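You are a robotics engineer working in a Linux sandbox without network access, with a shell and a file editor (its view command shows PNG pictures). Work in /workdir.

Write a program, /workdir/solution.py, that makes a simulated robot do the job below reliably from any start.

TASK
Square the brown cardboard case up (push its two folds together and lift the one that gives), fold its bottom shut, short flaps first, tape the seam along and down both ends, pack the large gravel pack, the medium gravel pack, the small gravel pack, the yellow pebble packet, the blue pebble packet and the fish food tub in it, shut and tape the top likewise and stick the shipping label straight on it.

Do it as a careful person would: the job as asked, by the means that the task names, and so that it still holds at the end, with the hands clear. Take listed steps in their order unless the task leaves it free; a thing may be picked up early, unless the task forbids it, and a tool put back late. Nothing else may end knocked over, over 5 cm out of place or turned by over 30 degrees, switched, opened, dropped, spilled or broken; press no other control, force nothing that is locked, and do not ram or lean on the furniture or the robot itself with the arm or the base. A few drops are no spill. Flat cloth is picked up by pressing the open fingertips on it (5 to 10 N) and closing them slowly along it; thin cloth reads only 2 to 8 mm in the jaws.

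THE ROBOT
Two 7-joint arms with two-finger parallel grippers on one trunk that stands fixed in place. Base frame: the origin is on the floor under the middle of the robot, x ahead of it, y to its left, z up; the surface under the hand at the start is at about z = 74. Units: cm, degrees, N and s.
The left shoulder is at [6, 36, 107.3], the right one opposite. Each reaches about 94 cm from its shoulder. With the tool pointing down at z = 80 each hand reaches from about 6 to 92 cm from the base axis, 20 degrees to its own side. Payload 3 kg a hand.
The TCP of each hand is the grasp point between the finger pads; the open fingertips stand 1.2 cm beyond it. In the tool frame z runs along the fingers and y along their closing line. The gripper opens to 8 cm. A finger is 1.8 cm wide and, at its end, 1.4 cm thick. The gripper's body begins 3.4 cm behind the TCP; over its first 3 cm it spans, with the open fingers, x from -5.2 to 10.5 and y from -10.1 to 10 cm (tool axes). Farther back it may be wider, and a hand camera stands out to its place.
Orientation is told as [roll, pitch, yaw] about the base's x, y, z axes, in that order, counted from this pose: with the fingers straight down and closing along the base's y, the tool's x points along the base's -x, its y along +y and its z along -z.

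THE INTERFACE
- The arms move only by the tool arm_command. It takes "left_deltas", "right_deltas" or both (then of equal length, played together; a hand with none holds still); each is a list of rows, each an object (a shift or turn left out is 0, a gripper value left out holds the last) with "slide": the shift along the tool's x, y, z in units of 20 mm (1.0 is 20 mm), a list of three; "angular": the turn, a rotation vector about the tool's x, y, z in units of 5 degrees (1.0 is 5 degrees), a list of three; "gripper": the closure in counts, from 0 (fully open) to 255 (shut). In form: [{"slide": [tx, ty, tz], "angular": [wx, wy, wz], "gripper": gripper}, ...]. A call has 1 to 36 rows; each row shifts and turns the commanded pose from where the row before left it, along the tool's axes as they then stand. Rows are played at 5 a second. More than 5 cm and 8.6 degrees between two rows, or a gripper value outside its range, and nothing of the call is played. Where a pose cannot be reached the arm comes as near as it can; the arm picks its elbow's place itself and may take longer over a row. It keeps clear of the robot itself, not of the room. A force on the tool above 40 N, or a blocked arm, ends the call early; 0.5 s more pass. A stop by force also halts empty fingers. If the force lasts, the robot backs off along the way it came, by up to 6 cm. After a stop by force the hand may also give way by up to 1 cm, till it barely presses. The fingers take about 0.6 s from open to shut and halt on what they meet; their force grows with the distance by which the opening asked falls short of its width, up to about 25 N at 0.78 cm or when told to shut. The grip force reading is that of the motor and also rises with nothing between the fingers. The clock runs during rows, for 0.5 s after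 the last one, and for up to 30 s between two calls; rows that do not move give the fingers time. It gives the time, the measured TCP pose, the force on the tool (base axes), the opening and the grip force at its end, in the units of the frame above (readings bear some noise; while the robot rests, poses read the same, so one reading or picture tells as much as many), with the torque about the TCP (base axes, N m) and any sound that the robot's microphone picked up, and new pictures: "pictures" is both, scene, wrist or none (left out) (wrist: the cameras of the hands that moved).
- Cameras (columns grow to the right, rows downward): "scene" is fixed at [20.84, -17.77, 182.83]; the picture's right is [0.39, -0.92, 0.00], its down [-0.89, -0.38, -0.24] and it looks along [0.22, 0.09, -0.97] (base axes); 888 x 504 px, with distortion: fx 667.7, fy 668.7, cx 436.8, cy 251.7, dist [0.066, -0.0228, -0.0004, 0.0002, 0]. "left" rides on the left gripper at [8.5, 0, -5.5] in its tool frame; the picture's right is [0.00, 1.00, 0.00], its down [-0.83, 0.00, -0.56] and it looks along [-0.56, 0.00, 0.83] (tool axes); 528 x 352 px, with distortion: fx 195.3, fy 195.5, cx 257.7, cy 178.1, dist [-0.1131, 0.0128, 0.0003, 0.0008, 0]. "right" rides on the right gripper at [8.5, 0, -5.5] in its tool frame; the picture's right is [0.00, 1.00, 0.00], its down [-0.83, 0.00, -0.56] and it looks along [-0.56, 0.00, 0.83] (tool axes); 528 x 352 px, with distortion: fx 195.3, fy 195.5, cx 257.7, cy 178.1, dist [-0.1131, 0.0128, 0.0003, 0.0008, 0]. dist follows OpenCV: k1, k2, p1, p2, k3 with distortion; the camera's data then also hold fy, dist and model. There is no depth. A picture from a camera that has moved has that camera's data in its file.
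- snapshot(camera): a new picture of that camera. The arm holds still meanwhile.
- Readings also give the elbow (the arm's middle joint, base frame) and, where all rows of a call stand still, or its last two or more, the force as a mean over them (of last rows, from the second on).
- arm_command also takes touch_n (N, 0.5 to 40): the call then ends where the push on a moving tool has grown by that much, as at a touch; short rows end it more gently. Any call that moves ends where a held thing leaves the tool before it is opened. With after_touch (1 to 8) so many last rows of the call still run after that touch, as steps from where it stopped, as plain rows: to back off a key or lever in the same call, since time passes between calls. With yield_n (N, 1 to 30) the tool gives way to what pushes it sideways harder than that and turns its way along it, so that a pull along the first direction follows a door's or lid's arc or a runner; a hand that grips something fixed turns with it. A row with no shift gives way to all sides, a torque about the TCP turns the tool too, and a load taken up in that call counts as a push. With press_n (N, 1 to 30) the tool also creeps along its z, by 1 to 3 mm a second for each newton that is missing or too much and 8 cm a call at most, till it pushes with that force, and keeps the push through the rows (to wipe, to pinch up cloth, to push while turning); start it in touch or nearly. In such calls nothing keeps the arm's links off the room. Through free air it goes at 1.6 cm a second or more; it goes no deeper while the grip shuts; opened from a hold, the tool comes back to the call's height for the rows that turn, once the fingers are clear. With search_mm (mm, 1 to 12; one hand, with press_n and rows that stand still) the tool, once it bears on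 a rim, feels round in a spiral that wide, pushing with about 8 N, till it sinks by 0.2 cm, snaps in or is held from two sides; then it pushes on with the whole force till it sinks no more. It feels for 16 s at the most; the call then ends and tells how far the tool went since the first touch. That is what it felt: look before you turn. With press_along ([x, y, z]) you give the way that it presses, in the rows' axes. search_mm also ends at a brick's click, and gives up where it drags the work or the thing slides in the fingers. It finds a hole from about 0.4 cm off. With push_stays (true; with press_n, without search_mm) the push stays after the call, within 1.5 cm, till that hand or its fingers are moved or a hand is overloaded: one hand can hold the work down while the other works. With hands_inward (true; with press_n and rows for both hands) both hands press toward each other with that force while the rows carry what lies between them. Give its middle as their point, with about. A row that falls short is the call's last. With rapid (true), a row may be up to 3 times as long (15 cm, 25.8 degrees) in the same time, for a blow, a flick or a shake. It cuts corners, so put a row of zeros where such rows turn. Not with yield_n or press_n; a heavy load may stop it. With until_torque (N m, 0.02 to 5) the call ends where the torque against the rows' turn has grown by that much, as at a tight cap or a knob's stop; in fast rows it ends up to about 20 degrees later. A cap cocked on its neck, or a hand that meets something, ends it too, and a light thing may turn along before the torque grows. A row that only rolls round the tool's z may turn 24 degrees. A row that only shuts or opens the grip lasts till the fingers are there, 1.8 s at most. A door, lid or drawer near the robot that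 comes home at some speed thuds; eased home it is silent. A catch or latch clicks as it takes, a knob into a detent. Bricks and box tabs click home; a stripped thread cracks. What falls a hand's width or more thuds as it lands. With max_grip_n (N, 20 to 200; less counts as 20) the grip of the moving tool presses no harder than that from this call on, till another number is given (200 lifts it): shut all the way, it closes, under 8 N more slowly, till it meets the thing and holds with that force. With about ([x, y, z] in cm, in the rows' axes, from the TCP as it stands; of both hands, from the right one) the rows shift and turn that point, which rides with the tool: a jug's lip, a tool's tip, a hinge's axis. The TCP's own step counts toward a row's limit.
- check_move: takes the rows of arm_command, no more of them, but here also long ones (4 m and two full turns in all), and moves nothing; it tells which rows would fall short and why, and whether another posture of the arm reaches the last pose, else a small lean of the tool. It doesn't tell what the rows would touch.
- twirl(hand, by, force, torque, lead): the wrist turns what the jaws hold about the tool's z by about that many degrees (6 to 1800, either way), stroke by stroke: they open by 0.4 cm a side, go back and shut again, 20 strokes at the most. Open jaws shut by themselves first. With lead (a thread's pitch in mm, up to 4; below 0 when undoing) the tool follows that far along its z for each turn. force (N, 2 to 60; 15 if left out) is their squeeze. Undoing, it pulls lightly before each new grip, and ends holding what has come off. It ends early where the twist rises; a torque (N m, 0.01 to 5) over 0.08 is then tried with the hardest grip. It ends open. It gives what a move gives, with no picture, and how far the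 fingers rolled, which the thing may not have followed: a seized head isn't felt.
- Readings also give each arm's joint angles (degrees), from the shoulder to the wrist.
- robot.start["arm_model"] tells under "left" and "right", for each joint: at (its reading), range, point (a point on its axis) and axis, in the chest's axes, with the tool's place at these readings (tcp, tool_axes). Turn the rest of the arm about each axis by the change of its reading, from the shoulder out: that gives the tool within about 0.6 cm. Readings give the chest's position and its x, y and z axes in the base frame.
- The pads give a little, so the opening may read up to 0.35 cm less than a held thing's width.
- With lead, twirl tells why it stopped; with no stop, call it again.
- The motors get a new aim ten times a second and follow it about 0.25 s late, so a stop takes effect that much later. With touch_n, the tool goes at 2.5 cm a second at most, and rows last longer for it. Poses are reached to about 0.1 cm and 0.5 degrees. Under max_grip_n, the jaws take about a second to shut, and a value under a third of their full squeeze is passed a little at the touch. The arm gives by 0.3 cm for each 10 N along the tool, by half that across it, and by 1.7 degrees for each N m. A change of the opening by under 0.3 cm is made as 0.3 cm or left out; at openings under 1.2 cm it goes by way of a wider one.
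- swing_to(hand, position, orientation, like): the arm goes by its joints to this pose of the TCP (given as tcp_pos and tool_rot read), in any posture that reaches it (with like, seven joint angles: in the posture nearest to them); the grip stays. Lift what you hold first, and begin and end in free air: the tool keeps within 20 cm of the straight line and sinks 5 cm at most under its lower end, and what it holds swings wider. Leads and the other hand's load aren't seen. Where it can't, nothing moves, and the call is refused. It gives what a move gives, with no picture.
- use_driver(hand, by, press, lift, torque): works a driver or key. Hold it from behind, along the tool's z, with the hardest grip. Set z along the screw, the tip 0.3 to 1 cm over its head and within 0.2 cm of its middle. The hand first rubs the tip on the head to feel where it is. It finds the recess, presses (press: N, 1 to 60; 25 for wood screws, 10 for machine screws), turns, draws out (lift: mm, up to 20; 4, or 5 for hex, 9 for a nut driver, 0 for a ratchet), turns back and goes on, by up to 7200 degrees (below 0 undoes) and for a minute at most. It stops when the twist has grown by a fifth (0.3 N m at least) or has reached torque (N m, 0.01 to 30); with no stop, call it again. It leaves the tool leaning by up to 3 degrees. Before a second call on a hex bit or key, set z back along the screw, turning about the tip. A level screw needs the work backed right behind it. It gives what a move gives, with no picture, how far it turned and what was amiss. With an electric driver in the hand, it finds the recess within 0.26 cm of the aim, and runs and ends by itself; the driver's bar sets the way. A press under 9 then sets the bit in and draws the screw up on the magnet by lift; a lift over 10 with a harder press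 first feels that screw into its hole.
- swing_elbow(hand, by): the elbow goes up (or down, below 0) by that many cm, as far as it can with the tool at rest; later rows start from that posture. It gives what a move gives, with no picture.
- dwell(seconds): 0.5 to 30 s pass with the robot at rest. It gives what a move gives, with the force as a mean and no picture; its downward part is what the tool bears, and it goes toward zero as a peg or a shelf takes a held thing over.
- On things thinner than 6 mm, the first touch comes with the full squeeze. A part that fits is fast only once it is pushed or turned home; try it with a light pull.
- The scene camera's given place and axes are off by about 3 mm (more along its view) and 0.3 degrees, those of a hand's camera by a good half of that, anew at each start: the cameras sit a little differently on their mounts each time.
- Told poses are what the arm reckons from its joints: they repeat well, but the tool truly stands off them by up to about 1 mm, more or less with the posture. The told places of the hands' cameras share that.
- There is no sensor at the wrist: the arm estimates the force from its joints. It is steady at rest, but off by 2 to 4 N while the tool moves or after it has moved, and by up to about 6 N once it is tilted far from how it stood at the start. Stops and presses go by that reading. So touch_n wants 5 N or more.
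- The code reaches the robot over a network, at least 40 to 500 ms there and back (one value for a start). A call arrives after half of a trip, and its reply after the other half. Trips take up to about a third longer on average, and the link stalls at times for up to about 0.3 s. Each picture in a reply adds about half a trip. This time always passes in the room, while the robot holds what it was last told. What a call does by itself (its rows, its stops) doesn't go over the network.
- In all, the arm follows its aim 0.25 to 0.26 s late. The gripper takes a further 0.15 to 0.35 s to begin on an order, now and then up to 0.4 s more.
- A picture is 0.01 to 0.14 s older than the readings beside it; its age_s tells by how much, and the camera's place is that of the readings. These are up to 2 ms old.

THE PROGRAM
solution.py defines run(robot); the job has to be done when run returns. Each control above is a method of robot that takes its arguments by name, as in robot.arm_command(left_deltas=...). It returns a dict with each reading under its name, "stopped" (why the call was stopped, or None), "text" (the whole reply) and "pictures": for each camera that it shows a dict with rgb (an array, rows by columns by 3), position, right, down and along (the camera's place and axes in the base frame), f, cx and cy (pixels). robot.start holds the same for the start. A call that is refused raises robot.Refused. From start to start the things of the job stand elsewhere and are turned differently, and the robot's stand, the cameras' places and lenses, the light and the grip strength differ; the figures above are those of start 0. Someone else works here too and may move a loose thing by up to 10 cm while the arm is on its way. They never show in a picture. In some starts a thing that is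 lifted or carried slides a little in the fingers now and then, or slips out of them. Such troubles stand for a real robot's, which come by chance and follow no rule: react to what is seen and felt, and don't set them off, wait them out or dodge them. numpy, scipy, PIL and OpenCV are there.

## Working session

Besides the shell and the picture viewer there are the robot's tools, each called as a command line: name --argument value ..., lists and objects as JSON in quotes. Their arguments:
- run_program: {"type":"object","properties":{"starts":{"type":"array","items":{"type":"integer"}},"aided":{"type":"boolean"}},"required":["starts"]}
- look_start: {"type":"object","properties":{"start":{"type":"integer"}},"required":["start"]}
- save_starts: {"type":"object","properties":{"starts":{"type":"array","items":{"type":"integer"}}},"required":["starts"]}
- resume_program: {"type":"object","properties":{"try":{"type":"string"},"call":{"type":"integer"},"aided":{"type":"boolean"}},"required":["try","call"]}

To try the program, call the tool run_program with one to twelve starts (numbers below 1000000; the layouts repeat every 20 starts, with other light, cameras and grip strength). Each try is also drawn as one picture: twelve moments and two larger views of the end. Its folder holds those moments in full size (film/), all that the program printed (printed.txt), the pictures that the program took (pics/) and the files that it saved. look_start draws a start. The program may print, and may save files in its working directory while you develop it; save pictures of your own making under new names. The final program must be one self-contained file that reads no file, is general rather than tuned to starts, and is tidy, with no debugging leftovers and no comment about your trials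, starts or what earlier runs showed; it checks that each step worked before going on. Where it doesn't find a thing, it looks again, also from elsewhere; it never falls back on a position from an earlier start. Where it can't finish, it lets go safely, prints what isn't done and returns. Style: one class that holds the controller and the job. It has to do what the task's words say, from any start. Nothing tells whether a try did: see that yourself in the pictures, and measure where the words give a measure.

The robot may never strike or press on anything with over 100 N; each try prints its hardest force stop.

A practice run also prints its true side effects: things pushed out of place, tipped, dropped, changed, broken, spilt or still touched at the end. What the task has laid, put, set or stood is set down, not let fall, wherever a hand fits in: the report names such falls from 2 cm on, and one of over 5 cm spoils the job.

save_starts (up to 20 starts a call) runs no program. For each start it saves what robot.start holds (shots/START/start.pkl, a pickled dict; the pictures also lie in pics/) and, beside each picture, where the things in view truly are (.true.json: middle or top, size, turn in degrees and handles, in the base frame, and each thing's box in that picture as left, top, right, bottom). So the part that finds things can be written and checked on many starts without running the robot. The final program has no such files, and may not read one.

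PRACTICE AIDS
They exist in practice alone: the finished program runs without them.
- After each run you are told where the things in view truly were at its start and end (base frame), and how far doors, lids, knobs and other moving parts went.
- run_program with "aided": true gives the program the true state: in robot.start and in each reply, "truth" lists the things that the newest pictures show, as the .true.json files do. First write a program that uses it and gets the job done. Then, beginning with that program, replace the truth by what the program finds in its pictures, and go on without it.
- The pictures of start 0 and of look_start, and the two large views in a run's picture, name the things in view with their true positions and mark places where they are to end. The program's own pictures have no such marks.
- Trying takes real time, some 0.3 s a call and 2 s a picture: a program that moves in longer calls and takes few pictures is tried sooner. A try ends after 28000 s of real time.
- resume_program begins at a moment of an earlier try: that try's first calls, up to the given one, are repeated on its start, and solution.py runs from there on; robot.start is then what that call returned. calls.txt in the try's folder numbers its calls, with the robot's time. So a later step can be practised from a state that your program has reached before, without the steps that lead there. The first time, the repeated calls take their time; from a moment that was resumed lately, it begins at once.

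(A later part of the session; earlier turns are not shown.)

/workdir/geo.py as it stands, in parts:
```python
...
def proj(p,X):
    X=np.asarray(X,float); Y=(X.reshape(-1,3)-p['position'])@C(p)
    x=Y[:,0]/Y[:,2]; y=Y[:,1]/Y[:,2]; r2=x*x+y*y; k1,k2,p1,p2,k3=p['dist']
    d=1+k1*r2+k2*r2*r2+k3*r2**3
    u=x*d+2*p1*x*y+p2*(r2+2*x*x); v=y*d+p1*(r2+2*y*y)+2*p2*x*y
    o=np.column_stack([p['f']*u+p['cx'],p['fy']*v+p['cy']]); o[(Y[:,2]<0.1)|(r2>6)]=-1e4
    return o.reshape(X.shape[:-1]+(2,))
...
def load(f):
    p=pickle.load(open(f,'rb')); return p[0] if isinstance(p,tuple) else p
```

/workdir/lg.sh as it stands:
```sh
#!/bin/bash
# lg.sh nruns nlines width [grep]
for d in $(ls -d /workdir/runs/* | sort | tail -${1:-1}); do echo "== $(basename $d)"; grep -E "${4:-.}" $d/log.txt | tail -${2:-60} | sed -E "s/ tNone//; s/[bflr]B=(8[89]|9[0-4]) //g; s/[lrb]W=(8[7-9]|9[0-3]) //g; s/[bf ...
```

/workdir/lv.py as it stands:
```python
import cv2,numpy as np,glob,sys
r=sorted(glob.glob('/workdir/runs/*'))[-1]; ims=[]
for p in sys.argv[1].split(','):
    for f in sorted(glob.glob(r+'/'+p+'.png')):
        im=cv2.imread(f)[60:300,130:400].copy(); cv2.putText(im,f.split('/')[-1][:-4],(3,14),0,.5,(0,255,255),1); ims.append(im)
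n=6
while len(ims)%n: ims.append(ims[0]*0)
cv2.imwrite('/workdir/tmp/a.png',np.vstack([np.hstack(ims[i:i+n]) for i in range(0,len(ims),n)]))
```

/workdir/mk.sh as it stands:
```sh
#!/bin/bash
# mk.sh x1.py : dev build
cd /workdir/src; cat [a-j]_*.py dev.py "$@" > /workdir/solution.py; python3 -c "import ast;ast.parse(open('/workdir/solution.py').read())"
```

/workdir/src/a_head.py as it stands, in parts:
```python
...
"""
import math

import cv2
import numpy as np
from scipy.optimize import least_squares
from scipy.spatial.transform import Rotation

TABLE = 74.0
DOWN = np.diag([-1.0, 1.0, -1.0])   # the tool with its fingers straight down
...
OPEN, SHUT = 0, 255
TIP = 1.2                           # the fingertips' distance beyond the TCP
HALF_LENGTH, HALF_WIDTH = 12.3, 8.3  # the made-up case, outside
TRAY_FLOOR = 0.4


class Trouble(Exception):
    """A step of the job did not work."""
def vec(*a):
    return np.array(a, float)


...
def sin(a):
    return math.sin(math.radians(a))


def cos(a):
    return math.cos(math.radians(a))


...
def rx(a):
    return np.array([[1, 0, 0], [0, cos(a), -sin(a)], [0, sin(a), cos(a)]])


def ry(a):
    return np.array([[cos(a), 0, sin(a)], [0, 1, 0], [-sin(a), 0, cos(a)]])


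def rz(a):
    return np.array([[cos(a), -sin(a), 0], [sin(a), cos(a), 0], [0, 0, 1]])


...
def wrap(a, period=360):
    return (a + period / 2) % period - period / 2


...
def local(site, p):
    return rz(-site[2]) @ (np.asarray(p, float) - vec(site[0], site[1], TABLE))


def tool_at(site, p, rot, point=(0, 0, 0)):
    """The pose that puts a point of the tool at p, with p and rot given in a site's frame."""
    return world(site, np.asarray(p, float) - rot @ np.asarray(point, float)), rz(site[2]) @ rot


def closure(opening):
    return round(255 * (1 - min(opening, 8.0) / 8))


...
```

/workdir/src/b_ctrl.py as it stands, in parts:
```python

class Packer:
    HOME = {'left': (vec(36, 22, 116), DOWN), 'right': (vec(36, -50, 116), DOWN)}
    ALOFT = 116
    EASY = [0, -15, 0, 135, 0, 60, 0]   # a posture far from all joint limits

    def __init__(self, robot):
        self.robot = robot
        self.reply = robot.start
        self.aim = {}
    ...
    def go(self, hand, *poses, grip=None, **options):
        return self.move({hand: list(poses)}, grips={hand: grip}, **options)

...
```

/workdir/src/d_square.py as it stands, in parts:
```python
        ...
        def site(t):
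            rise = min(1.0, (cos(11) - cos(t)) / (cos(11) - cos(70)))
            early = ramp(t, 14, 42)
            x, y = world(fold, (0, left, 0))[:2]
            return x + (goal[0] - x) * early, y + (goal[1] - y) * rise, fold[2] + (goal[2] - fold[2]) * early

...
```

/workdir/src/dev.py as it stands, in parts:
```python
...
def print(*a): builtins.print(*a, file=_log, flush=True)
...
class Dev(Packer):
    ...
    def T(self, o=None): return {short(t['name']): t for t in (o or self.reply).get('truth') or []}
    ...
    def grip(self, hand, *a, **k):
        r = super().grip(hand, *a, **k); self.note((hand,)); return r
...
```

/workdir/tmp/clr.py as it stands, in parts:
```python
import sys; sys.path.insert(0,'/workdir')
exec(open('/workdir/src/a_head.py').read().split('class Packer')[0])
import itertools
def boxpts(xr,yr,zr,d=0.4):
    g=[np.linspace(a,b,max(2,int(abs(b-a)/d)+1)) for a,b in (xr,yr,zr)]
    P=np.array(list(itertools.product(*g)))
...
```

```bash
cd /workdir && ./lg.sh 1 100 400 | grep -v truth; python3 lv.py a,c,d?,e?,g?,h
```

```text
== 069_start6
main:612 R(72.7 -45.1 96.5) F(-1 -3 -1) [[81.5, -45.0, 81.5], -90.0, 0, [81.4, 81.6]] 
main:612 R(72.7 -45.0 96.5) F(0 -2 0) [[81.5, -45.0, 81.5], -90.0, 0, [81.4, 81.6]] 
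main:613 R(73.8 -45.0 83.2) F(0 -3 0) w4.01 [[81.5, -45.0, 81.5], -90.0, 0, [81.4, 81.6]] 
main:614 R(78.3 -45.0 83.2) F(1 -3 0) w4.01 [[81.5, -45.0, 81.7], -90.0, 0, [81.5, 81.9]] 
main:615 R(78.5 -45.0 83.6) F(3 -3 6) [[81.7, -45.0, 83.8], -90.0, 45, [81.5, 86.0]] 
main:616 R(72.7 -45.0 95.5) F(-1 -3 0) [[75.6, -45.1, 91.9], -90.0, 52, [88.2, 95.6]] 
main:618 R(48.4 -22.4 100.2) F(1 1 2) [[48.4, -19.4, 96.6], -1.0, 53, [92.9, 100.4]] 
main:618 R(48.4 -22.3 93.3) F(0 -1 1) [[48.4, -19.3, 89.7], 0.0, 50, [86.1, 93.4]] 
(-89 44 90 152 3 27 -3)
main:619 R(48.4 -23.9 87.5) F(1 1 0) [[48.5, -20.0, 85.9], 0.0, 6, [84.3, 87.6]] 
main:620 R(48.4 -24.0 87.0) F(1 0 1) [[48.4, -20.1, 85.7], 0.0, 1, [84.3, 87.1]] touch
main:623 R(48.4 -24.0 87.2) F(1 0 0) w1.03 [[48.4, -20.3, 85.7], 0.0, 4, [84.3, 87.1]] 
main:623 R(48.4 -24.0 87.5) F(2 0 0) w2.04 [[48.4, -20.5, 85.7], 0.0, 13, [84.3, 87.1]] 
main:623 R(48.4 -24.0 88.0) F(0 -1 0) w3.94 [[48.4, -20.8, 85.4], 0.0, 12, [84.3, 86.5]] 
main:625 R(48.5 -25.0 88.3) F(0 1 1) w3.94 [[48.4, -21.0, 84.3], 0.0, 0, [84.3, 84.3]] 
main:625 R(48.4 -26.0 88.6) F(1 1 1) w3.94 [[48.4, -21.0, 84.3], 0.0, 0, [84.3, 84.3]] 
main:625 R(48.4 -28.0 89.2) F(2 2 1) w3.94 [[48.4, -21.0, 84.3], 0.0, 0, [84.3, 84.3]] 
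main:626 R(48.3 -29.9 95.0) F(1 2 1) w3.94 [[48.4, -21.0, 84.3], 0.0, 0, [84.3, 84.3]] 
```

View /workdir/tmp/a.png

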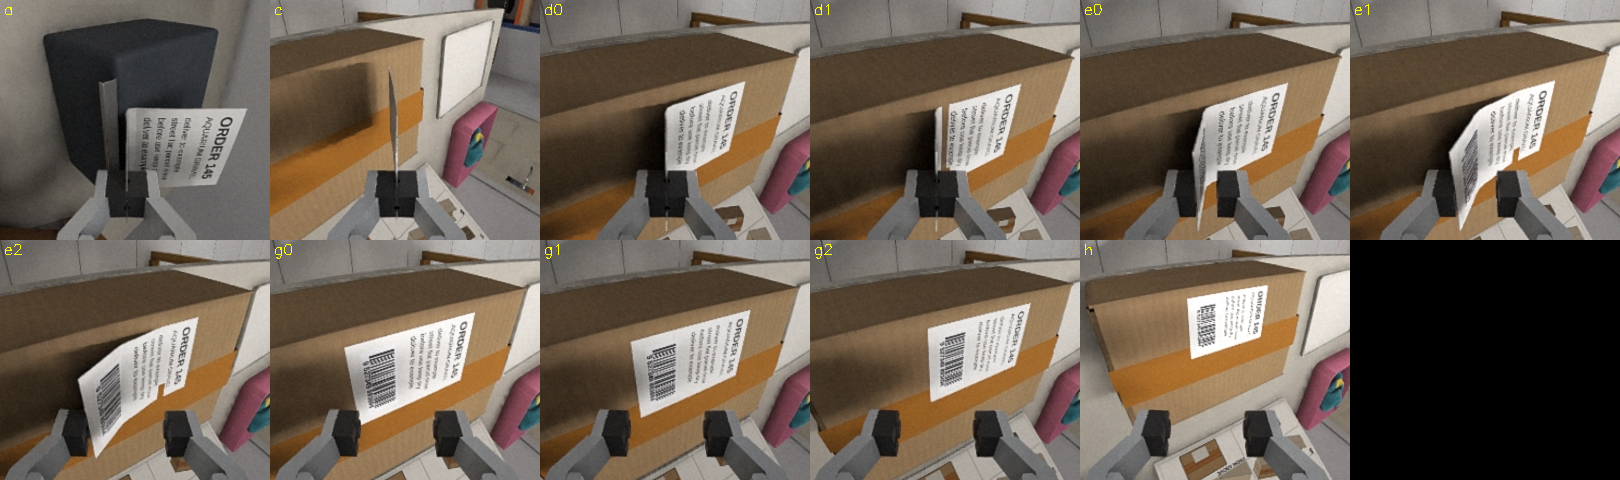

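```bash
cd /workdir
cat > src/i_label.py <<'E'

    # ---- labelling ----

    def take_label(self, label):
        """Pinch the end of the label that overhangs its feeder, and peel the label off."""
        def pinch(along, up):
            return tool_at(label, (along - LABEL[0] / 2, 0, FEEDER_TOP + up), ry(-45) @ rz(-90) @ DOWN)

        self.go('right', pinch(-3, 1.9), grip=closure(4))
        if self.go('right', pinch(1.5, 1.9), step=0.5, touch_n=12):
            raise Trouble('the fingers met the label feeder')
        self.grip('right', SHUT)
        self.go('right', pinch(1.9, 3), pinch(2.5, 5), pinch(2.5, 9), pinch(-4, 14), step=0.8)

    def lay_label(self, site, top):
        """Lay the label on the near half of the top, free end first, and press it on."""
        def lay(y, z, slope):
            return tool_at(site, (-4.15, y, top + z), rx(90 - slope) @ DOWN)

        def dab(y, z):
            return tool_at(site, (-4.15, y, top + z + TIP), rz(90) @ DOWN)

        self.go('right', lay(-1.5, 16, 45), lay(-1.5, 9, 45), step=2.5)
        self.go('right', lay(-1.5, 7, 45), lay(-2.1, 6, 48), lay(-2.7, 4.5, 53), lay(-3.1, 3.3, 60), step=0.5, turn=3)
        self.go('right', lay(-3.1, 2, 60), step=0.1, touch_n=6)
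        z = local(site, self.aim['right'][0])[2] - top
        for opening in (1, 2, 4):
            self.go('right', lay(-3.1, z + opening / 4, 60), grip=closure(opening))
        self.go('right', lay(-7, z + 2.2, 60), step=0.4)
        self.go('right', lay(-8, z + 6, 60), dab(4, 6), grip=closure(2.5), step=2)
        for y in (4, 2, 0, -2, -4):
            self.go('right', dab(y, 1), step=1)
            self.go('right', dab(y, -0.3), step=0.25)
            self.go('right', dab(y, 1), step=0.5)
        self.go('right', dab(-4, 14))
E
python3 - <<'E'
import cv2,numpy as np,glob
ims=[]
for n in range(20):
    f=glob.glob('/workdir/shots/%d/pics/*scene.png'%n)[0]
    im=cv2.resize(cv2.imread(f),(400,227),interpolation=cv2.INTER_AREA); cv2.putText(im,str(n),(3,16),0,.6,(0,255,255),2); ims.append(im)
cv2.imwrite('/workdir/tmp/a.png',np.vstack([np.hstack(ims[i:i+4]) for i in range(0,20,4)]))
E
```

```text
(no output)
```

View /workdir/tmp/a.png

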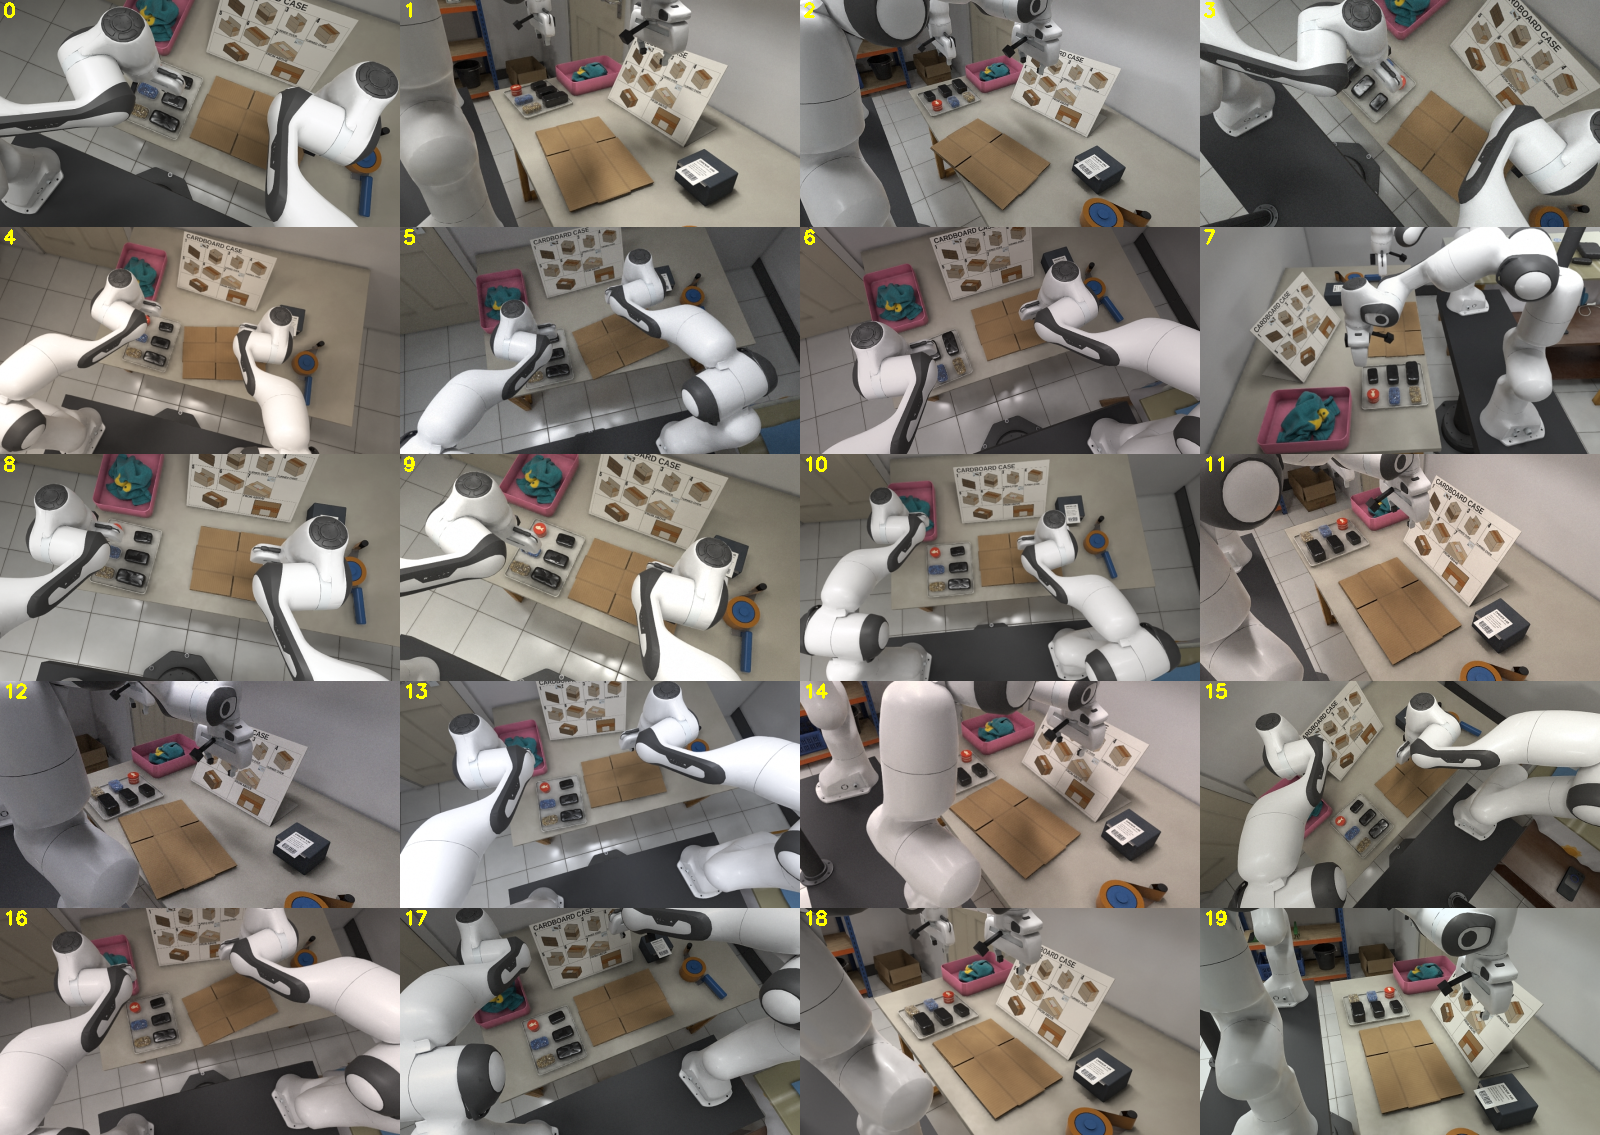

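```bash
cd /workdir
python3 - <<'E'
import cv2,numpy as np,glob,pickle,json
from geo import *
np.set_printoptions(precision=2,suppress=True,linewidth=200)
ims=[]
def col(p,X):
    uv=proj(p,np.array(X,float)).reshape(-1,2); ok=(uv[:,0]>2)&(uv[:,0]<525)&(uv[:,1]>2)&(uv[:,1]<220)
    if ok.sum()<3: return np.full(3,np.nan)
    c=np.median(p['rgb'][uv[ok,1].astype(int),uv[ok,0].astype(int)].astype(float),0); return np.array([np.log(c[0]/c[1]),np.log(c[2]/c[1]),np.log(c[1])])
G=np.array([(a,b,0) for a in np.linspace(-1,1,7) for b in np.linspace(-1,1,7)])
for n in range(20):
    d=pickle.load(open('shots/%d/start.pkl'%n,'rb')); T={}
    for f in glob.glob('shots/%d/pics/*.true.json'%n):
        for t in json.load(open(f))['things']: T[t['name']]=t
    l=np.array(T['shipping label']['centre']); ins=np.array(T['brown cardboard case inside']['top']); ins[2]=74.9
    p=d['pictures']['right']; t=col(p,G*(4,3,0)+(l[0]-10,l[1]+2,74)); 
    q=d['pictures']['left']; L=T['large gravel pack']['centre']; t2=col(q,G*(1,10,0)+(l[0]-9,L[1],74))
    f=lambda k,dz: col(q,G*1.3+T[k]['centre']+(0,0,dz))-t2 if k in T else None
    if n%2==0: print(n,'R table',t,'card',col(p,G*5+ins+(4,-8,0))-t,'floor',col(p,G*(3,10,0)+(l[0]-42,-40,74))-t,'| L table',t2,'blk',f('large gravel pack',1.9),'yel',f('yellow pebble packet',1.3),'blu',f('blue pebble packet',1.3))
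    if n in (0,3,8,12,15,18): ims.append(np.hstack([d['pictures'][c]['rgb'][:260,:,::-1] for c in ('left','right')]))
cv2.imwrite('tmp/a.png',np.vstack([np.hstack(ims[i:i+2]) for i in (0,2,4)]))
E
```

```text
0 R table [ 0.01 -0.1   5.08] card [ 0.17 -0.28 -0.34] floor [nan nan nan] | L table [ 0.15 -0.14  5.09] blk [-0.12  0.09 -0.4 ] yel [ 0.01 -0.12 -0.36] blu [-0.27  0.35 -0.44]
2 R table [ 0.01 -0.08  5.02] card [ 0.2  -0.26 -0.34] floor [nan nan nan] | L table [ 0.03 -0.03  4.54] blk [-0.03  0.   -0.99] yel [ 0.07 -0.14  0.27] blu [-0.21  0.26 -0.02]
4 R table [ 0.06 -0.13  4.81] card [ 0.19 -0.26 -0.15] floor [nan nan nan] | L table [ 0.16 -0.13  5.03] blk [-0.06  0.05 -0.12] yel [ 0.04 -0.17 -0.36] blu [-0.2   0.31 -0.53]
6 R table [ 0.05 -0.07  5.02] card [ 0.16 -0.26 -0.24] floor [-0.02  0.06 -0.08] | L table [ 0.02 -0.06  5.35] blk [ 0.04  0.03 -1.86] yel [ 0.09 -0.12 -0.5 ] blu [-0.12  0.29 -0.73]
8 R table [ 0.04 -0.08  5.11] card [ 0.17 -0.26 -0.32] floor [-0.02  0.06 -0.2 ] | L table [ 0.08 -0.09  5.05] blk [-0.06  0.09  0.1 ] yel [ 0.05 -0.11 -0.46] blu [-0.15  0.26 -0.75]
10 R table [ 0.03 -0.1   5.08] card [ 0.19 -0.27 -0.42] floor [nan nan nan] | L table [ 0.07 -0.09  4.94] blk [nan nan nan] yel [nan nan nan] blu [-0.21  0.34 -0.45]
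12 R table [-0.04  0.    4.95] card [ 0.18 -0.24 -0.27] floor [nan nan nan] | L table [ 0.03 -0.02  4.95] blk [nan nan nan] yel [nan nan nan] blu [nan nan nan]
14 R table [ 0.11 -0.09  5.15] card [nan nan nan] floor [nan nan nan] | L table [ 0.06 -0.05  4.8 ] blk [nan nan nan] yel [nan nan nan] blu [-0.17  0.3  -0.48]
16 R table [ 0.03 -0.07  5.  ] card [ 0.18 -0.24 -0.27] floor [nan nan nan] | L table [ 0.   -0.01  4.91] blk [nan nan nan] yel [nan nan nan] blu [-0.23  0.3  -0.42]
18 R table [ 0.05 -0.09  4.92] card [ 0.19 -0.26 -0.27] floor [nan nan nan] | L table [ 0.11 -0.07  4.9 ] blk [nan nan nan] yel [nan nan nan] blu [-0.23  0.27 -0.26]
```

View /workdir/tmp/a.png

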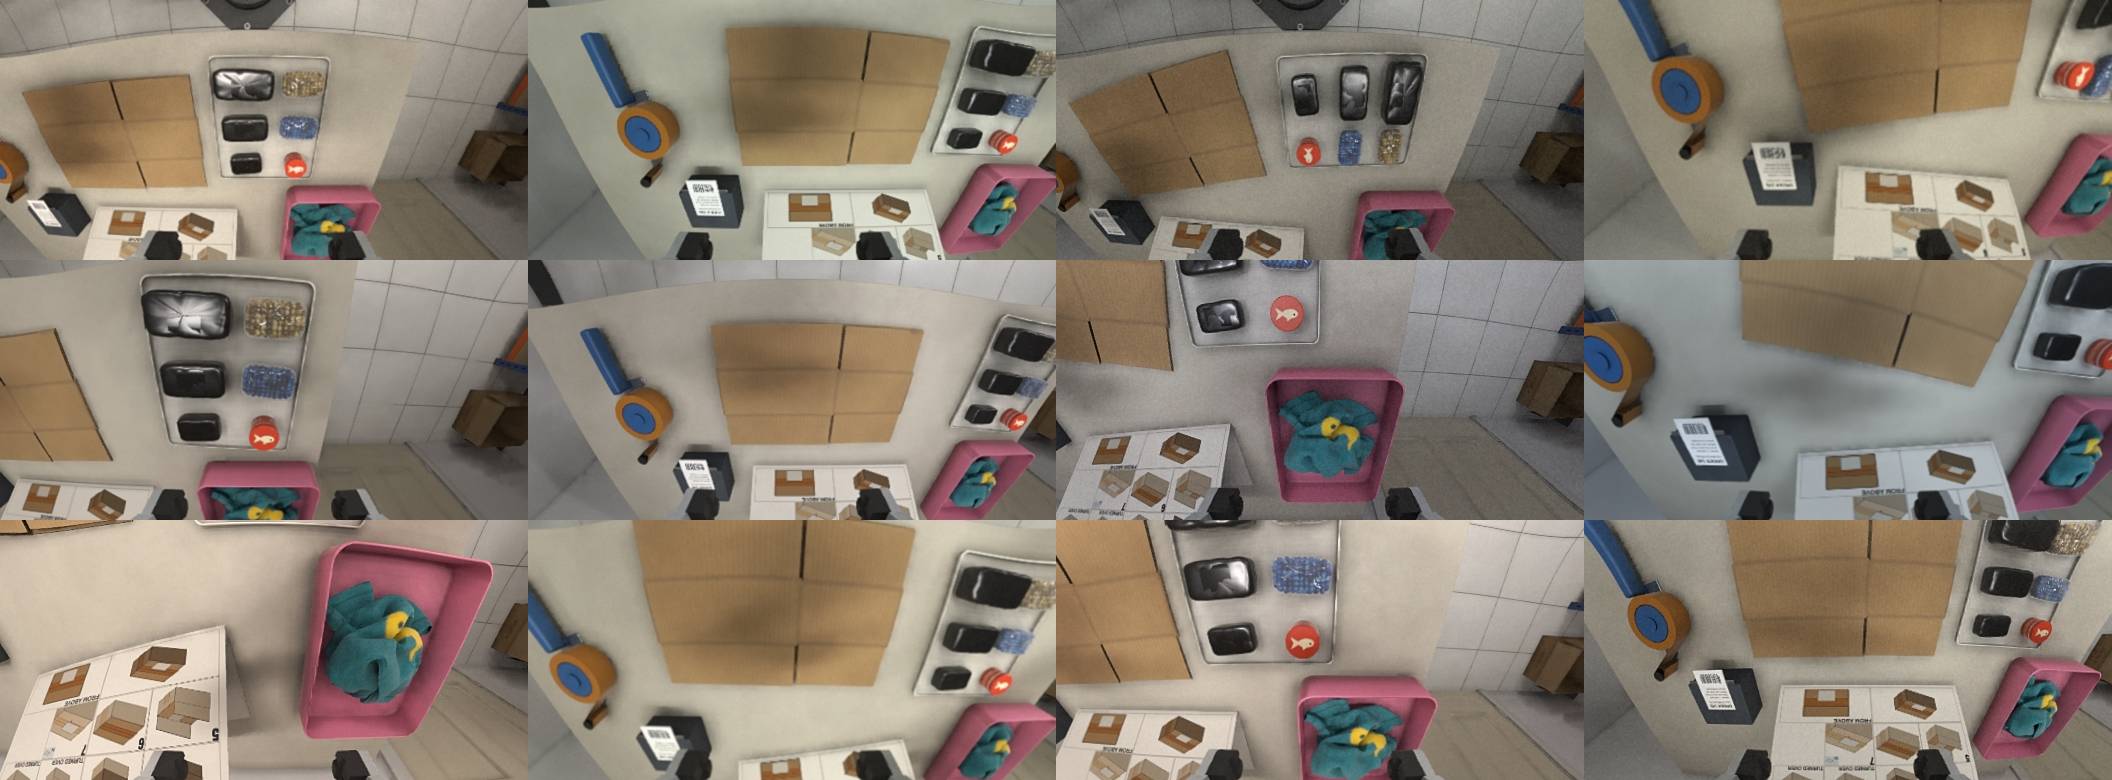

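```bash
cd /workdir && python3 - <<'E'
s=open('src/a_head.py').read()
head,cls=s.split('class Packer:')
head=head.replace("from scipy.optimize import least_squares\n","from scipy.optimize import minimize\n").replace("import math\n","import itertools\nimport math\n")
head=head.replace("TRAY_FLOOR = 0.4\n","TRAY_FLOOR = 0.4\nLABEL = (9.6, 6.4)\nFEEDER_TOP = 7.5\n")
open('src/a_head.py','w').write(head)
open('src/ac_class.py','w').write('class Packer:'+cls)
E
sed -i 's/cat \[a-j\]_\*.py dev.py/cat a_head.py ab_see.py ac_class.py [b-k]_*.py dev.py/' mk.sh
cat > src/ab_see.py <<'E'
# ---- shapes: lists of convex parts, each given by its corners ----

def block(xs, ys, zs):
    return np.array(list(itertools.product(xs, ys, zs)), float)


def drum(x, y, radius, zs):
    return np.array([(x + radius * cos(a), y + radius * sin(a), z) for a in range(0, 360, 20) for z in zs])


def placed(site, parts):
    turn, origin = rz(site[2]).T, vec(site[0], site[1], TABLE)
    return [part @ turn + origin for part in parts]


def case_shape(turns, bottom=(0, 0), top=(0, 0), shear=0.0):
    """The case after so many quarter turns about its length (0: upright, 2: bottom up).
    bottom and top are the angles of the short and the long flaps, 90 when shut."""
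    x, y, z = HALF_WIDTH - 0.1, HALF_LENGTH - 0.1, 5.0
    parts = [block((-x, x), (-y, y), (-z,))] if bottom[1] > 80 else []
    for s in (1, -1):
        parts += [block((s * x,), (-y, y), (-z, z)), block((-x, x), (s * y,), (-z, z))]
        for end, (short, long) in ((1, top), (-1, bottom)):
            parts.append(np.array([(u, s * (y - r * sin(short)), end * (z - 0.3 + r * cos(short)))
                                   for u in (0.2 - x, x - 0.2) for r in (0, 8)]))
            parts.append(np.array([(s * (x - r * sin(long)), v, end * (z + r * cos(long)))
                                   for v in (0.2 - y, y - 0.2) for r in (0, 8)]))
    lean = np.array([[1, 0, 0], [0, 1, sin(shear)], [0, 0, cos(shear)]])
    return [(part @ ry(90 * turns).T + vec(0, 0, MIDDLE[turns])) @ lean.T for part in parts]


def pillow(size):
    """A pack with rounded edges that lies on the tray."""
    ball = np.array([p / np.linalg.norm(p) for p in block(*[(-1, 0, 1)] * 3) if p.any()])
    core = block(*[(1 - side / 2, side / 2 - 1) for side in size]) + vec(0, 0, TRAY_FLOOR + size[2] / 2)
    return [(core[:, None] + ball).reshape(-1, 3)]


MIDDLE = (5.15, 8.3, 13.0, 8.3)     # the height of the case's middle after 0 to 3 quarter turns
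FLAT = [block((-13, 13), (-40.1, 0.1), (0.1, 0.6))]     # from the middle of its left fold
GUN = [block((-15.3, -1), (-2.85, -0.55), (1.5, 4.3)), drum(3.8, 0.85, 5.35, (0.5, 5.3))]
FEEDER = [block((-2.4, 9.4), (-6, 6), (0, FEEDER_TOP - 0.1))]   # from the middle of the label on it


def label_shape(z):
    return [block((-LABEL[0] / 2, LABEL[0] / 2), (-LABEL[1] / 2, LABEL[1] / 2), (z,))]


# ---- vision ----
# A view is a picture without its distortion. Its tone holds, per pixel, how much redder, bluer and
# brighter than the table it is (as logarithms). Evidence is a map from -1 (not the thing) to 1 (the thing).

def make_view(picture, pose, opening):
    lens = np.array([[picture['f'], 0, picture['cx']], [0, picture['fy'], picture['cy']], [0, 0, 1]])
    plain, size = np.array([[200, 0, 360], [0, 200, 225], [0, 0, 1.0]]), (720, 450)
    maps = cv2.initUndistortRectifyMap(lens, np.array(picture['dist']), None, plain, size, cv2.CV_32FC1)
    rgb = np.log(cv2.remap(cv2.GaussianBlur(picture['rgb'].astype(np.float32), (0, 0), 0.6), *maps, cv2.INTER_LINEAR) + 3)
    view = {'eye': vec(*picture['position']), 'lens': plain @ np.array([picture[k] for k in ('right', 'down', 'along')]),
            'tone': np.dstack([rgb[..., 0] - rgb[..., 1], rgb[..., 2] - rgb[..., 1], rgb[..., 1]]),
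            'seen': cv2.remap(np.ones(picture['rgb'].shape[:2], np.float32), *maps, cv2.INTER_LINEAR) > 0.99}
    hand = [block((-2.2, 2.5), (-10, 10), (-3.2, -4))]
    for s in (1, -1):
        inner = s * (opening / 2 - 0.3)
        hand.append(np.vstack([block((-1.2, 1.3), (inner, inner + s * 2.1), (-1.3, 1.5)),
                               block((-1.5, 1.5), (inner + s * 0.8, inner + s * 5), (-3.4,))]))
    view['seen'] &= outline(view, [part @ pose[1].T + pose[0] for part in hand]) == 0
    return view


def pixels(view, points):
    p = (np.asarray(points, float) - view['eye']) @ view['lens'].T
    return p[..., :2] / np.maximum(p[..., 2:], 0.5)


def at_height(view, pixel, z):
    ray = np.linalg.solve(view['lens'], vec(*pixel, 1))
    return view['eye'] + ray * (TABLE + z - view['eye'][2]) / min(ray[2], -1e-3)


def outline(view, parts, holes=()):
    """The mask of the pixels that the parts cover."""
    mask = np.zeros(view['seen'].shape, np.uint8)
    for value, group in ((1, parts), (0, holes)):
        for points in group:
            cv2.fillConvexPoly(mask, cv2.convexHull(np.int32(np.round(16 * pixels(view, points)))), value, shift=4)
    return mask


def sample(view, image, points):
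    """The image's values at points in the room; nan where they are not seen."""
    uv = np.float32(pixels(view, points))
    values = cv2.remap(image, uv[..., 0], uv[..., 1], cv2.INTER_LINEAR)
    values[cv2.remap(np.uint8(view['seen']), uv[..., 0], uv[..., 1], cv2.INTER_NEAREST) == 0] = np.nan
    return values


def table_tone(view):
    """The table is the least warm of the large bright areas on the bench."""
    tones = view['tone'][view['seen'] & (outline(view, placed((0, 0, 0), [block((42, 68), (-66, 36), (0,))])) > 0)]
    tones = tones[tones[:, 2] > np.percentile(tones[:, 2], 30)]
    warmth = tones[:, 0] - tones[:, 1]
    return np.median(tones[abs(warmth - np.percentile(warmth, 25)) < 0.1], axis=0)


def above(values, level, softness):
    return np.clip((values - level) / softness, -1, 1)


def card(tone):
    return np.minimum(above(tone[..., 0] - tone[..., 1], 0.22, 0.15), above(-tone[..., 1], 0.05, 0.05))


def dark(tone):
    return above(-tone[..., 2], 0.7, 0.3)


def vivid(tone):
    return np.maximum(above(tone[..., 0] - tone[..., 1], 0.62, 0.15), above(tone[..., 1] - tone[..., 0], 0.45, 0.3))


def weigh(views, colour):
    return [(view, np.float32(colour(view['tone']) * view['seen'])) for view in views]


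def support(evidence, shape):
    """How much evidence the shape covers. A shape is a list of parts, or parts and holes."""
    parts, holes = shape if isinstance(shape, tuple) else (shape, ())
    total = 0.0
    for view, weights in evidence:
        mask = outline(view, parts, holes)
        total += cv2.mean(weights, mask)[0] * cv2.countNonZero(mask)
    return total


def match(evidence, shape, band=4):
    """From 0 to 1: how well the shape's outline follows an edge of the evidence."""
    parts, holes = shape if isinstance(shape, tuple) else (shape, ())
    inner, outer, brush = [], [], np.ones((2 * band + 1,) * 2, np.uint8)
    for view, weights in evidence:
        mask = outline(view, parts, holes)
        inner.append(weights[(mask > cv2.erode(mask, brush)) & view['seen']])
        outer.append(weights[(mask < cv2.dilate(mask, brush)) & view['seen']])
    inner, outer = np.concatenate(inner), np.concatenate(outer)
    return (inner.mean() - outer.mean()) / 2 if min(len(inner), len(outer)) > 50 else 0.0


def fit(evidence, shape, guess, steps, spans=()):
    """The parameters near the guess for which shape(parameters) covers the evidence best, and how
    well it then matches. With spans, a grid of so many steps to each side is searched first."""
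    guess, steps = np.array(guess, float), np.array(steps, float)

    def cost(offset):
        return -support(evidence, shape(guess + steps * offset))

    spans = list(spans) + [0] * (len(steps) - len(spans))
    best = np.array(min(itertools.product(*[range(-n, n + 1) for n in spans]), key=cost), float)
    for size in (1.0, 0.2):
        simplex = np.vstack([best, best + size * np.eye(len(best))])
        best = minimize(cost, best, method='Nelder-Mead',
                        options={'initial_simplex': simplex, 'xatol': 0.02, 'fatol': 1e9, 'maxfev': 300}).x
    found = guess + steps * best
    return found, match(evidence, shape(found))


def blobs(view, weights, least):
    """The convex hulls of the evidence's patches of at least so many square cm: mask, site and size."""
    mask = cv2.morphologyEx(np.uint8(weights > 0), cv2.MORPH_CLOSE, np.ones((3, 3), np.uint8))
    for contour in cv2.findContours(mask, cv2.RETR_EXTERNAL, cv2.CHAIN_APPROX_SIMPLE)[0]:
        hull = cv2.convexHull(contour)
        if len(hull) < 5:
            continue
        (x, y), sides, yaw = cv2.minAreaRect(np.float32([at_height(view, p, 2.5)[:2] for p in hull[:, 0]]))
        if sides[0] * sides[1] >= least:
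            yield (cv2.fillConvexPoly(np.zeros_like(mask), hull, 1),
                   (x, y, yaw if sides[0] > sides[1] else yaw + 90), sorted(sides, reverse=True))


E
cat > vt.py <<'E'
import sys,glob,pickle,json,time
exec(open('/workdir/src/a_head.py').read()+open('/workdir/src/ab_see.py').read())
np.set_printoptions(precision=2,suppress=True,linewidth=200)
def start_views(n):
    d=pickle.load(open('/workdir/shots/%d/start.pkl'%n,'rb')); T={}; V={}
    for f in glob.glob('/workdir/shots/%d/pics/*.true.json'%n):
        for t in json.load(open(f))['things']: T[t['name']]=t
    for h in ('left','right'):
        pose=(vec(*d[h+'_tcp_pos']),Rotation.from_euler('xyz',d[h+'_tool_rot'],degrees=True).as_matrix()@DOWN)
        v=make_view(d['pictures'][h],pose,8); v['tone']-=table_tone(v); V[h]=v
    return V,T
def rgb(v):
    t=v['tone']; im=np.exp(np.dstack([t[...,1]+t[...,2],t[...,2],t[...,0]+t[...,2]]))*160
    im[~v['seen']]*=(1,.3,1); return np.uint8(np.clip(im,0,255))
def draw(im,v,shape,c=(0,255,0)):
    parts,holes=shape if isinstance(shape,tuple) else (shape,())
    cv2.drawContours(im,cv2.findContours(outline(v,parts,holes),cv2.RETR_LIST,cv2.CHAIN_APPROX_NONE)[0],-1,c,1); return im
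E
cat > tmp/t1.py <<'E'
exec(open('/workdir/vt.py').read())
ims=[]
for n in range(20):
    V,T=start_views(n); t=T['brown cardboard case inside']; yaw=wrap(t['yaw']+90); c=vec(*t['top'][:2],0)+rz(yaw)@vec(4.5,12,0); t0=time.time()
    ev=weigh(V.values(),card); f,q=fit(ev,lambda p:placed(p,FLAT),(50,0,0),(5,5,12),(4,3,1)); t1=time.time()-t0
    one=[fit([e],lambda p:placed(p,FLAT),f,(1,1,2))[0]-vec(c[0],c[1],yaw) for e in ev]
    l=T['shipping label']; ev=weigh([V['right']],dark); sh=lambda p:(placed(p,FEEDER),placed(p,label_shape(7.5)))
    g,q2=fit(ev,sh,(71,-50,0),(4,4,10),(4,3))
    u,q3=fit(weigh([V['right']],vivid),lambda p:placed(p,GUN),(55,-62,10),(3,3,12),(5,4,1))
    print(n,f-vec(c[0],c[1],yaw),'%.2f %.1fs'%(q,t1),*one,'label',g-vec(*l['centre'][:2],l['yaw']+90),'%.2f'%q2,'gun',u-vec(*l['centre'][:2],0),'%.2f'%q3)
    if n in (0,3,8,18):
        v=V['right']; ims.append(draw(draw(draw(rgb(v),v,placed(f,FLAT)),v,sh(g)),v,placed(u,GUN)))
cv2.imwrite('/workdir/tmp/a.png',np.vstack([np.hstack(ims[:2]),np.hstack(ims[2:])]))
E
python3 tmp/t1.py
```

```text
Traceback (most recent call last):
  File "<stdin>", line 2, in <module>
ValueError: not enough values to unpack (expected 2, got 1)
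Traceback (most recent call last):
  File "/workdir/tmp/t1.py", line 1, in <module>
    exec(open('/workdir/vt.py').read())
    ~~~~^^^^^^^^^^^^^^^^^^^^^^^^^^^^^^^
  File "<string>", line 2, in <module>
  File "<string>", line 130, in <module>
  File "<string>", line 94, in block
NameError: name 'itertools' is not defined. Did you forget to import 'itertools'?
```

View /workdir/tmp/a.png

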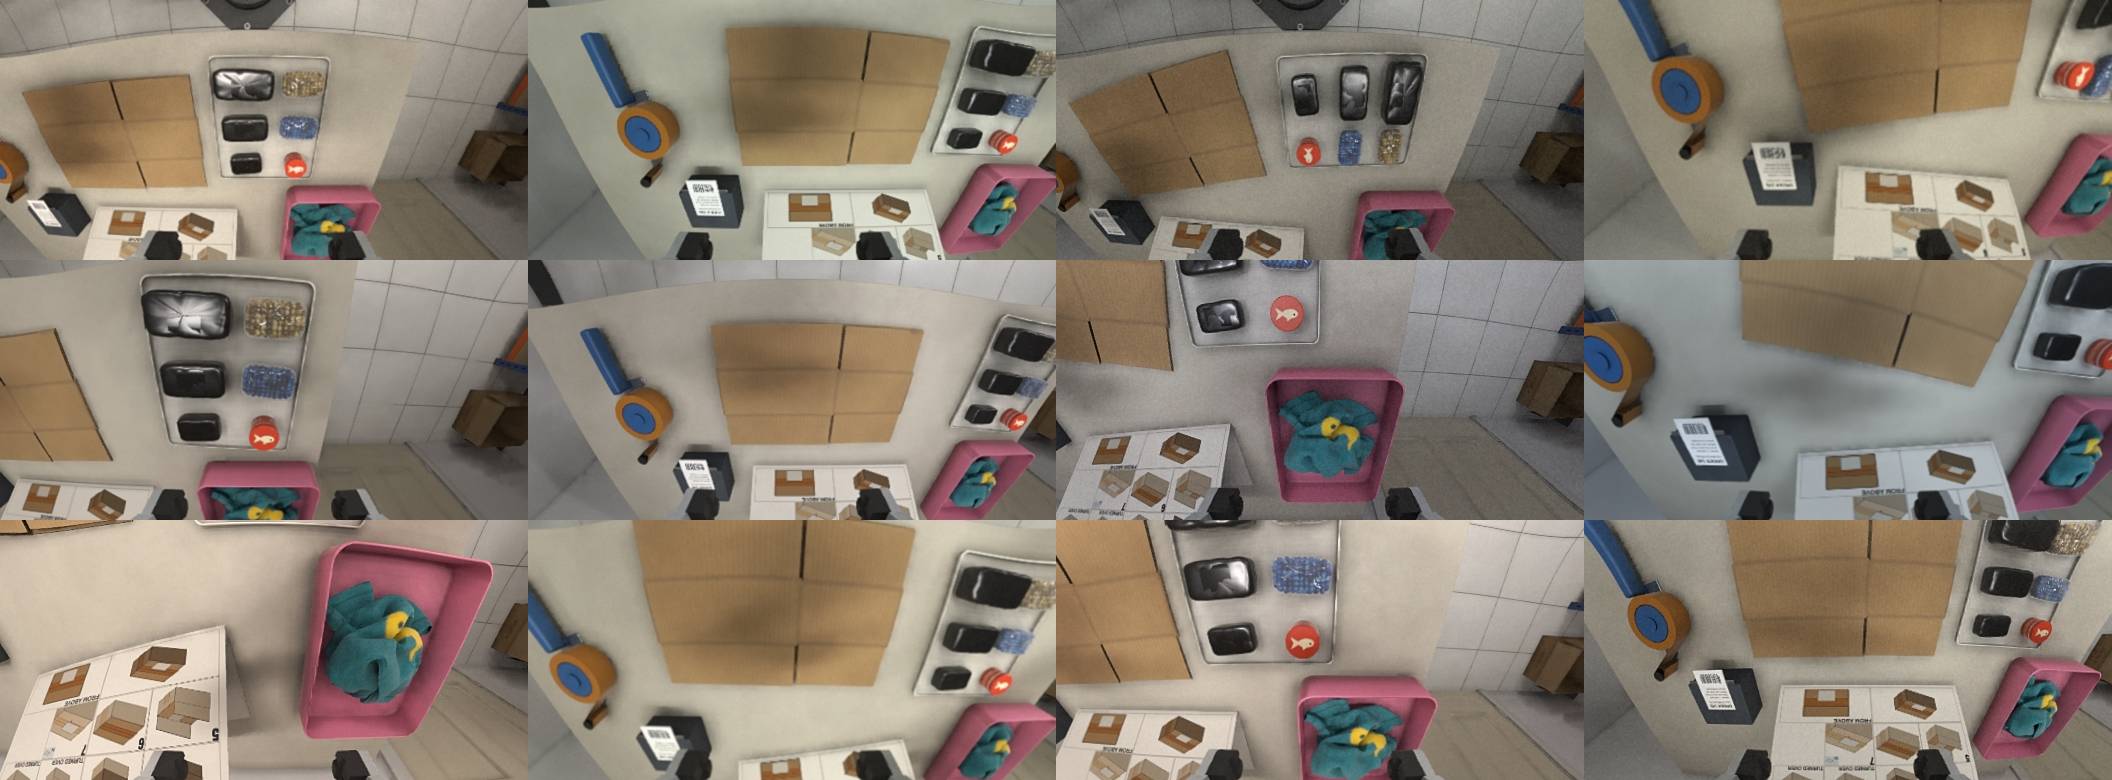

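```bash
cd /workdir && python3 - <<'E'
head=open('src/a_head.py').read()
head=head.replace("from scipy.optimize import least_squares\n","from scipy.optimize import minimize\n").replace("import math\n","import itertools\nimport math\n")
head=head.replace("TRAY_FLOOR = 0.4\n","TRAY_FLOOR = 0.4\nLABEL = (9.6, 6.4)\nFEEDER_TOP = 7.5\n")
open('src/a_head.py','w').write(head)
E
sed -i 's/ac_class.py //' mk.sh; python3 tmp/t1.py
```

```text
0 [-0.04 -0.51 -0.07] 0.68 0.1s [-0.31 -0.65  0.07] [-0.04 -0.35  0.18] label [ 0.17 -0.12 -2.94] 0.49 gun [-17.3  -12.18  10.23] 0.64
1 [-0.11 -0.46  0.28] 0.65 0.1s [-0.06 -0.54 -0.11] [-0.09 -0.32  0.4 ] label [ 0.21 -0.19  1.3 ] 0.42 gun [-18.65 -17.76  19.09] 0.64
2 [-0.17 -0.23  0.49] 0.70 0.1s [-0.16 -0.33  0.64] [-0.23  0.05  0.42] label [-0.22  0.52  1.44] 0.37 gun [-13.11 -13.04   0.1 ] 0.58
3 [-0.1  -0.23 -0.35] 0.66 0.1s [ 0.07 -0.43 -0.5 ] [-0.75 -0.2   0.44] label [-0.62  0.13  0.31] 0.47 gun [-17.11 -16.32  10.31] 0.60
4 [ 0.39 -0.2  -1.08] 0.67 0.1s [ 0.47 -0.16 -1.1 ] [-0.39 -0.39  0.2 ] label [ 19.  -13.3  -1. ] 0.00 gun [-19.18 -11.96   2.36] 0.64
5 [ 0.36 -0.45 -1.33] 0.64 0.1s [ 0.35 -0.65 -0.75] [-0.37 -0.43 -0.32] label [0.57 0.04 0.12] 0.41 gun [-12.81 -14.08  -1.12] 0.65
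6 [-0.15 -0.28  0.26] 0.74 0.1s [-0.22 -0.42  0.49] [-0.14 -0.13  0.26] label [ 1.34 -0.22 -7.27] 0.84 gun [-17.69 -11.9   10.09] 0.68
7 [-0.18 -0.36  0.91] 0.68 0.1s [-0.1  -0.39  0.88] [-0.39 -0.27  1.3 ] label [ 1.19 -0.25 -4.22] 0.63 gun [ -8.94 -15.79   0.71] 0.69
8 [-0.14 -0.04  0.74] 0.60 0.1s [-0.26 -0.15  0.14] [ 0.55 -0.15 -0.32] label [ 0.76 -0.   -3.68] 0.51 gun [-16.99 -11.59  10.01] 0.62
9 [ 0.27 -0.49 -0.69] 0.68 0.1s [ 0.23 -0.45 -0.37] [ 0.09 -0.4  -0.53] label [ 0.61 -0.37 -3.2 ] 0.61 gun [-17.56 -12.15  10.38] 0.65
10 [ 0.01 -0.04  0.03] 0.68 0.1s [-0.27 -0.11  0.45] [-0.12  0.15  0.32] label [ 0.39  0.79 -9.33] 0.47 gun [-17.23 -11.47   9.61] 0.61
11 [-0.64 -0.25  0.79] 0.70 0.1s [-0.85 -0.14  0.9 ] [-0.58 -0.4   0.68] label [-0.45 -0.29  6.24] 0.43 gun [-17.67 -12.24  10.95] 0.64
12 [-0.38 -0.12  0.57] 0.67 0.1s [-0.41  0.06  0.36] [-0.41 -0.25  0.61] label [-0.03  0.22  1.12] 0.44 gun [-17.47 -17.18  27.2 ] 0.58
13 [ 0.16 -0.19 -0.24] 0.66 0.1s [-0.03 -0.26  0.14] [ 0.26 -0.06 -0.39] label [0.94 0.08 4.19] 0.45 gun [-19.79 -12.5    6.48] 0.63
14 [-0.02 -0.13 -0.01] 0.66 0.1s [-0.41 -0.19  0.34] [ 0.06 -0.18 -0.11] label [0.07 0.13 0.51] 0.42 gun [-20.2  -15.8   24.82] 0.48
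15 [-0.16 -0.29 -0.03] 0.65 0.1s [-0.25  0.12  0.5 ] [-0.15 -0.3  -0.14] label [ 0.32 -0.06  5.44] 0.51 gun [-17.67 -16.85  11.1 ] 0.61
16 [-0.21 -0.24  0.22] 0.70 0.1s [-0.06 -0.31 -0.08] [-0.2  -0.23  0.19] label [0.21 0.07 0.86] 0.41 gun [-12.54 -15.14  -5.12] 0.63
17 [ 0.09 -0.32 -0.51] 0.65 0.1s [ 0.07 -0.61  0.41] [-0.44 -0.26  0.33] label [-0.18 -0.11  1.28] 0.59 gun [-17.78 -12.2    8.73] 0.64
18 [-0.54 -0.21  0.37] 0.68 0.1s [-0.83 -0.12  0.67] [-0.44 -0.35  0.84] label [-0.04 -0.15  0.24] 0.56 gun [-17.7  -12.19  10.31] 0.68
19 [-0.4  -0.42  0.76] 0.59 0.1s [-0.38 -0.51  0.01] [-0.23 -0.35  0.58] label [-0.15  0.2   1.29] 0.52 gun [-17.68 -11.1    0.59] 0.48
```

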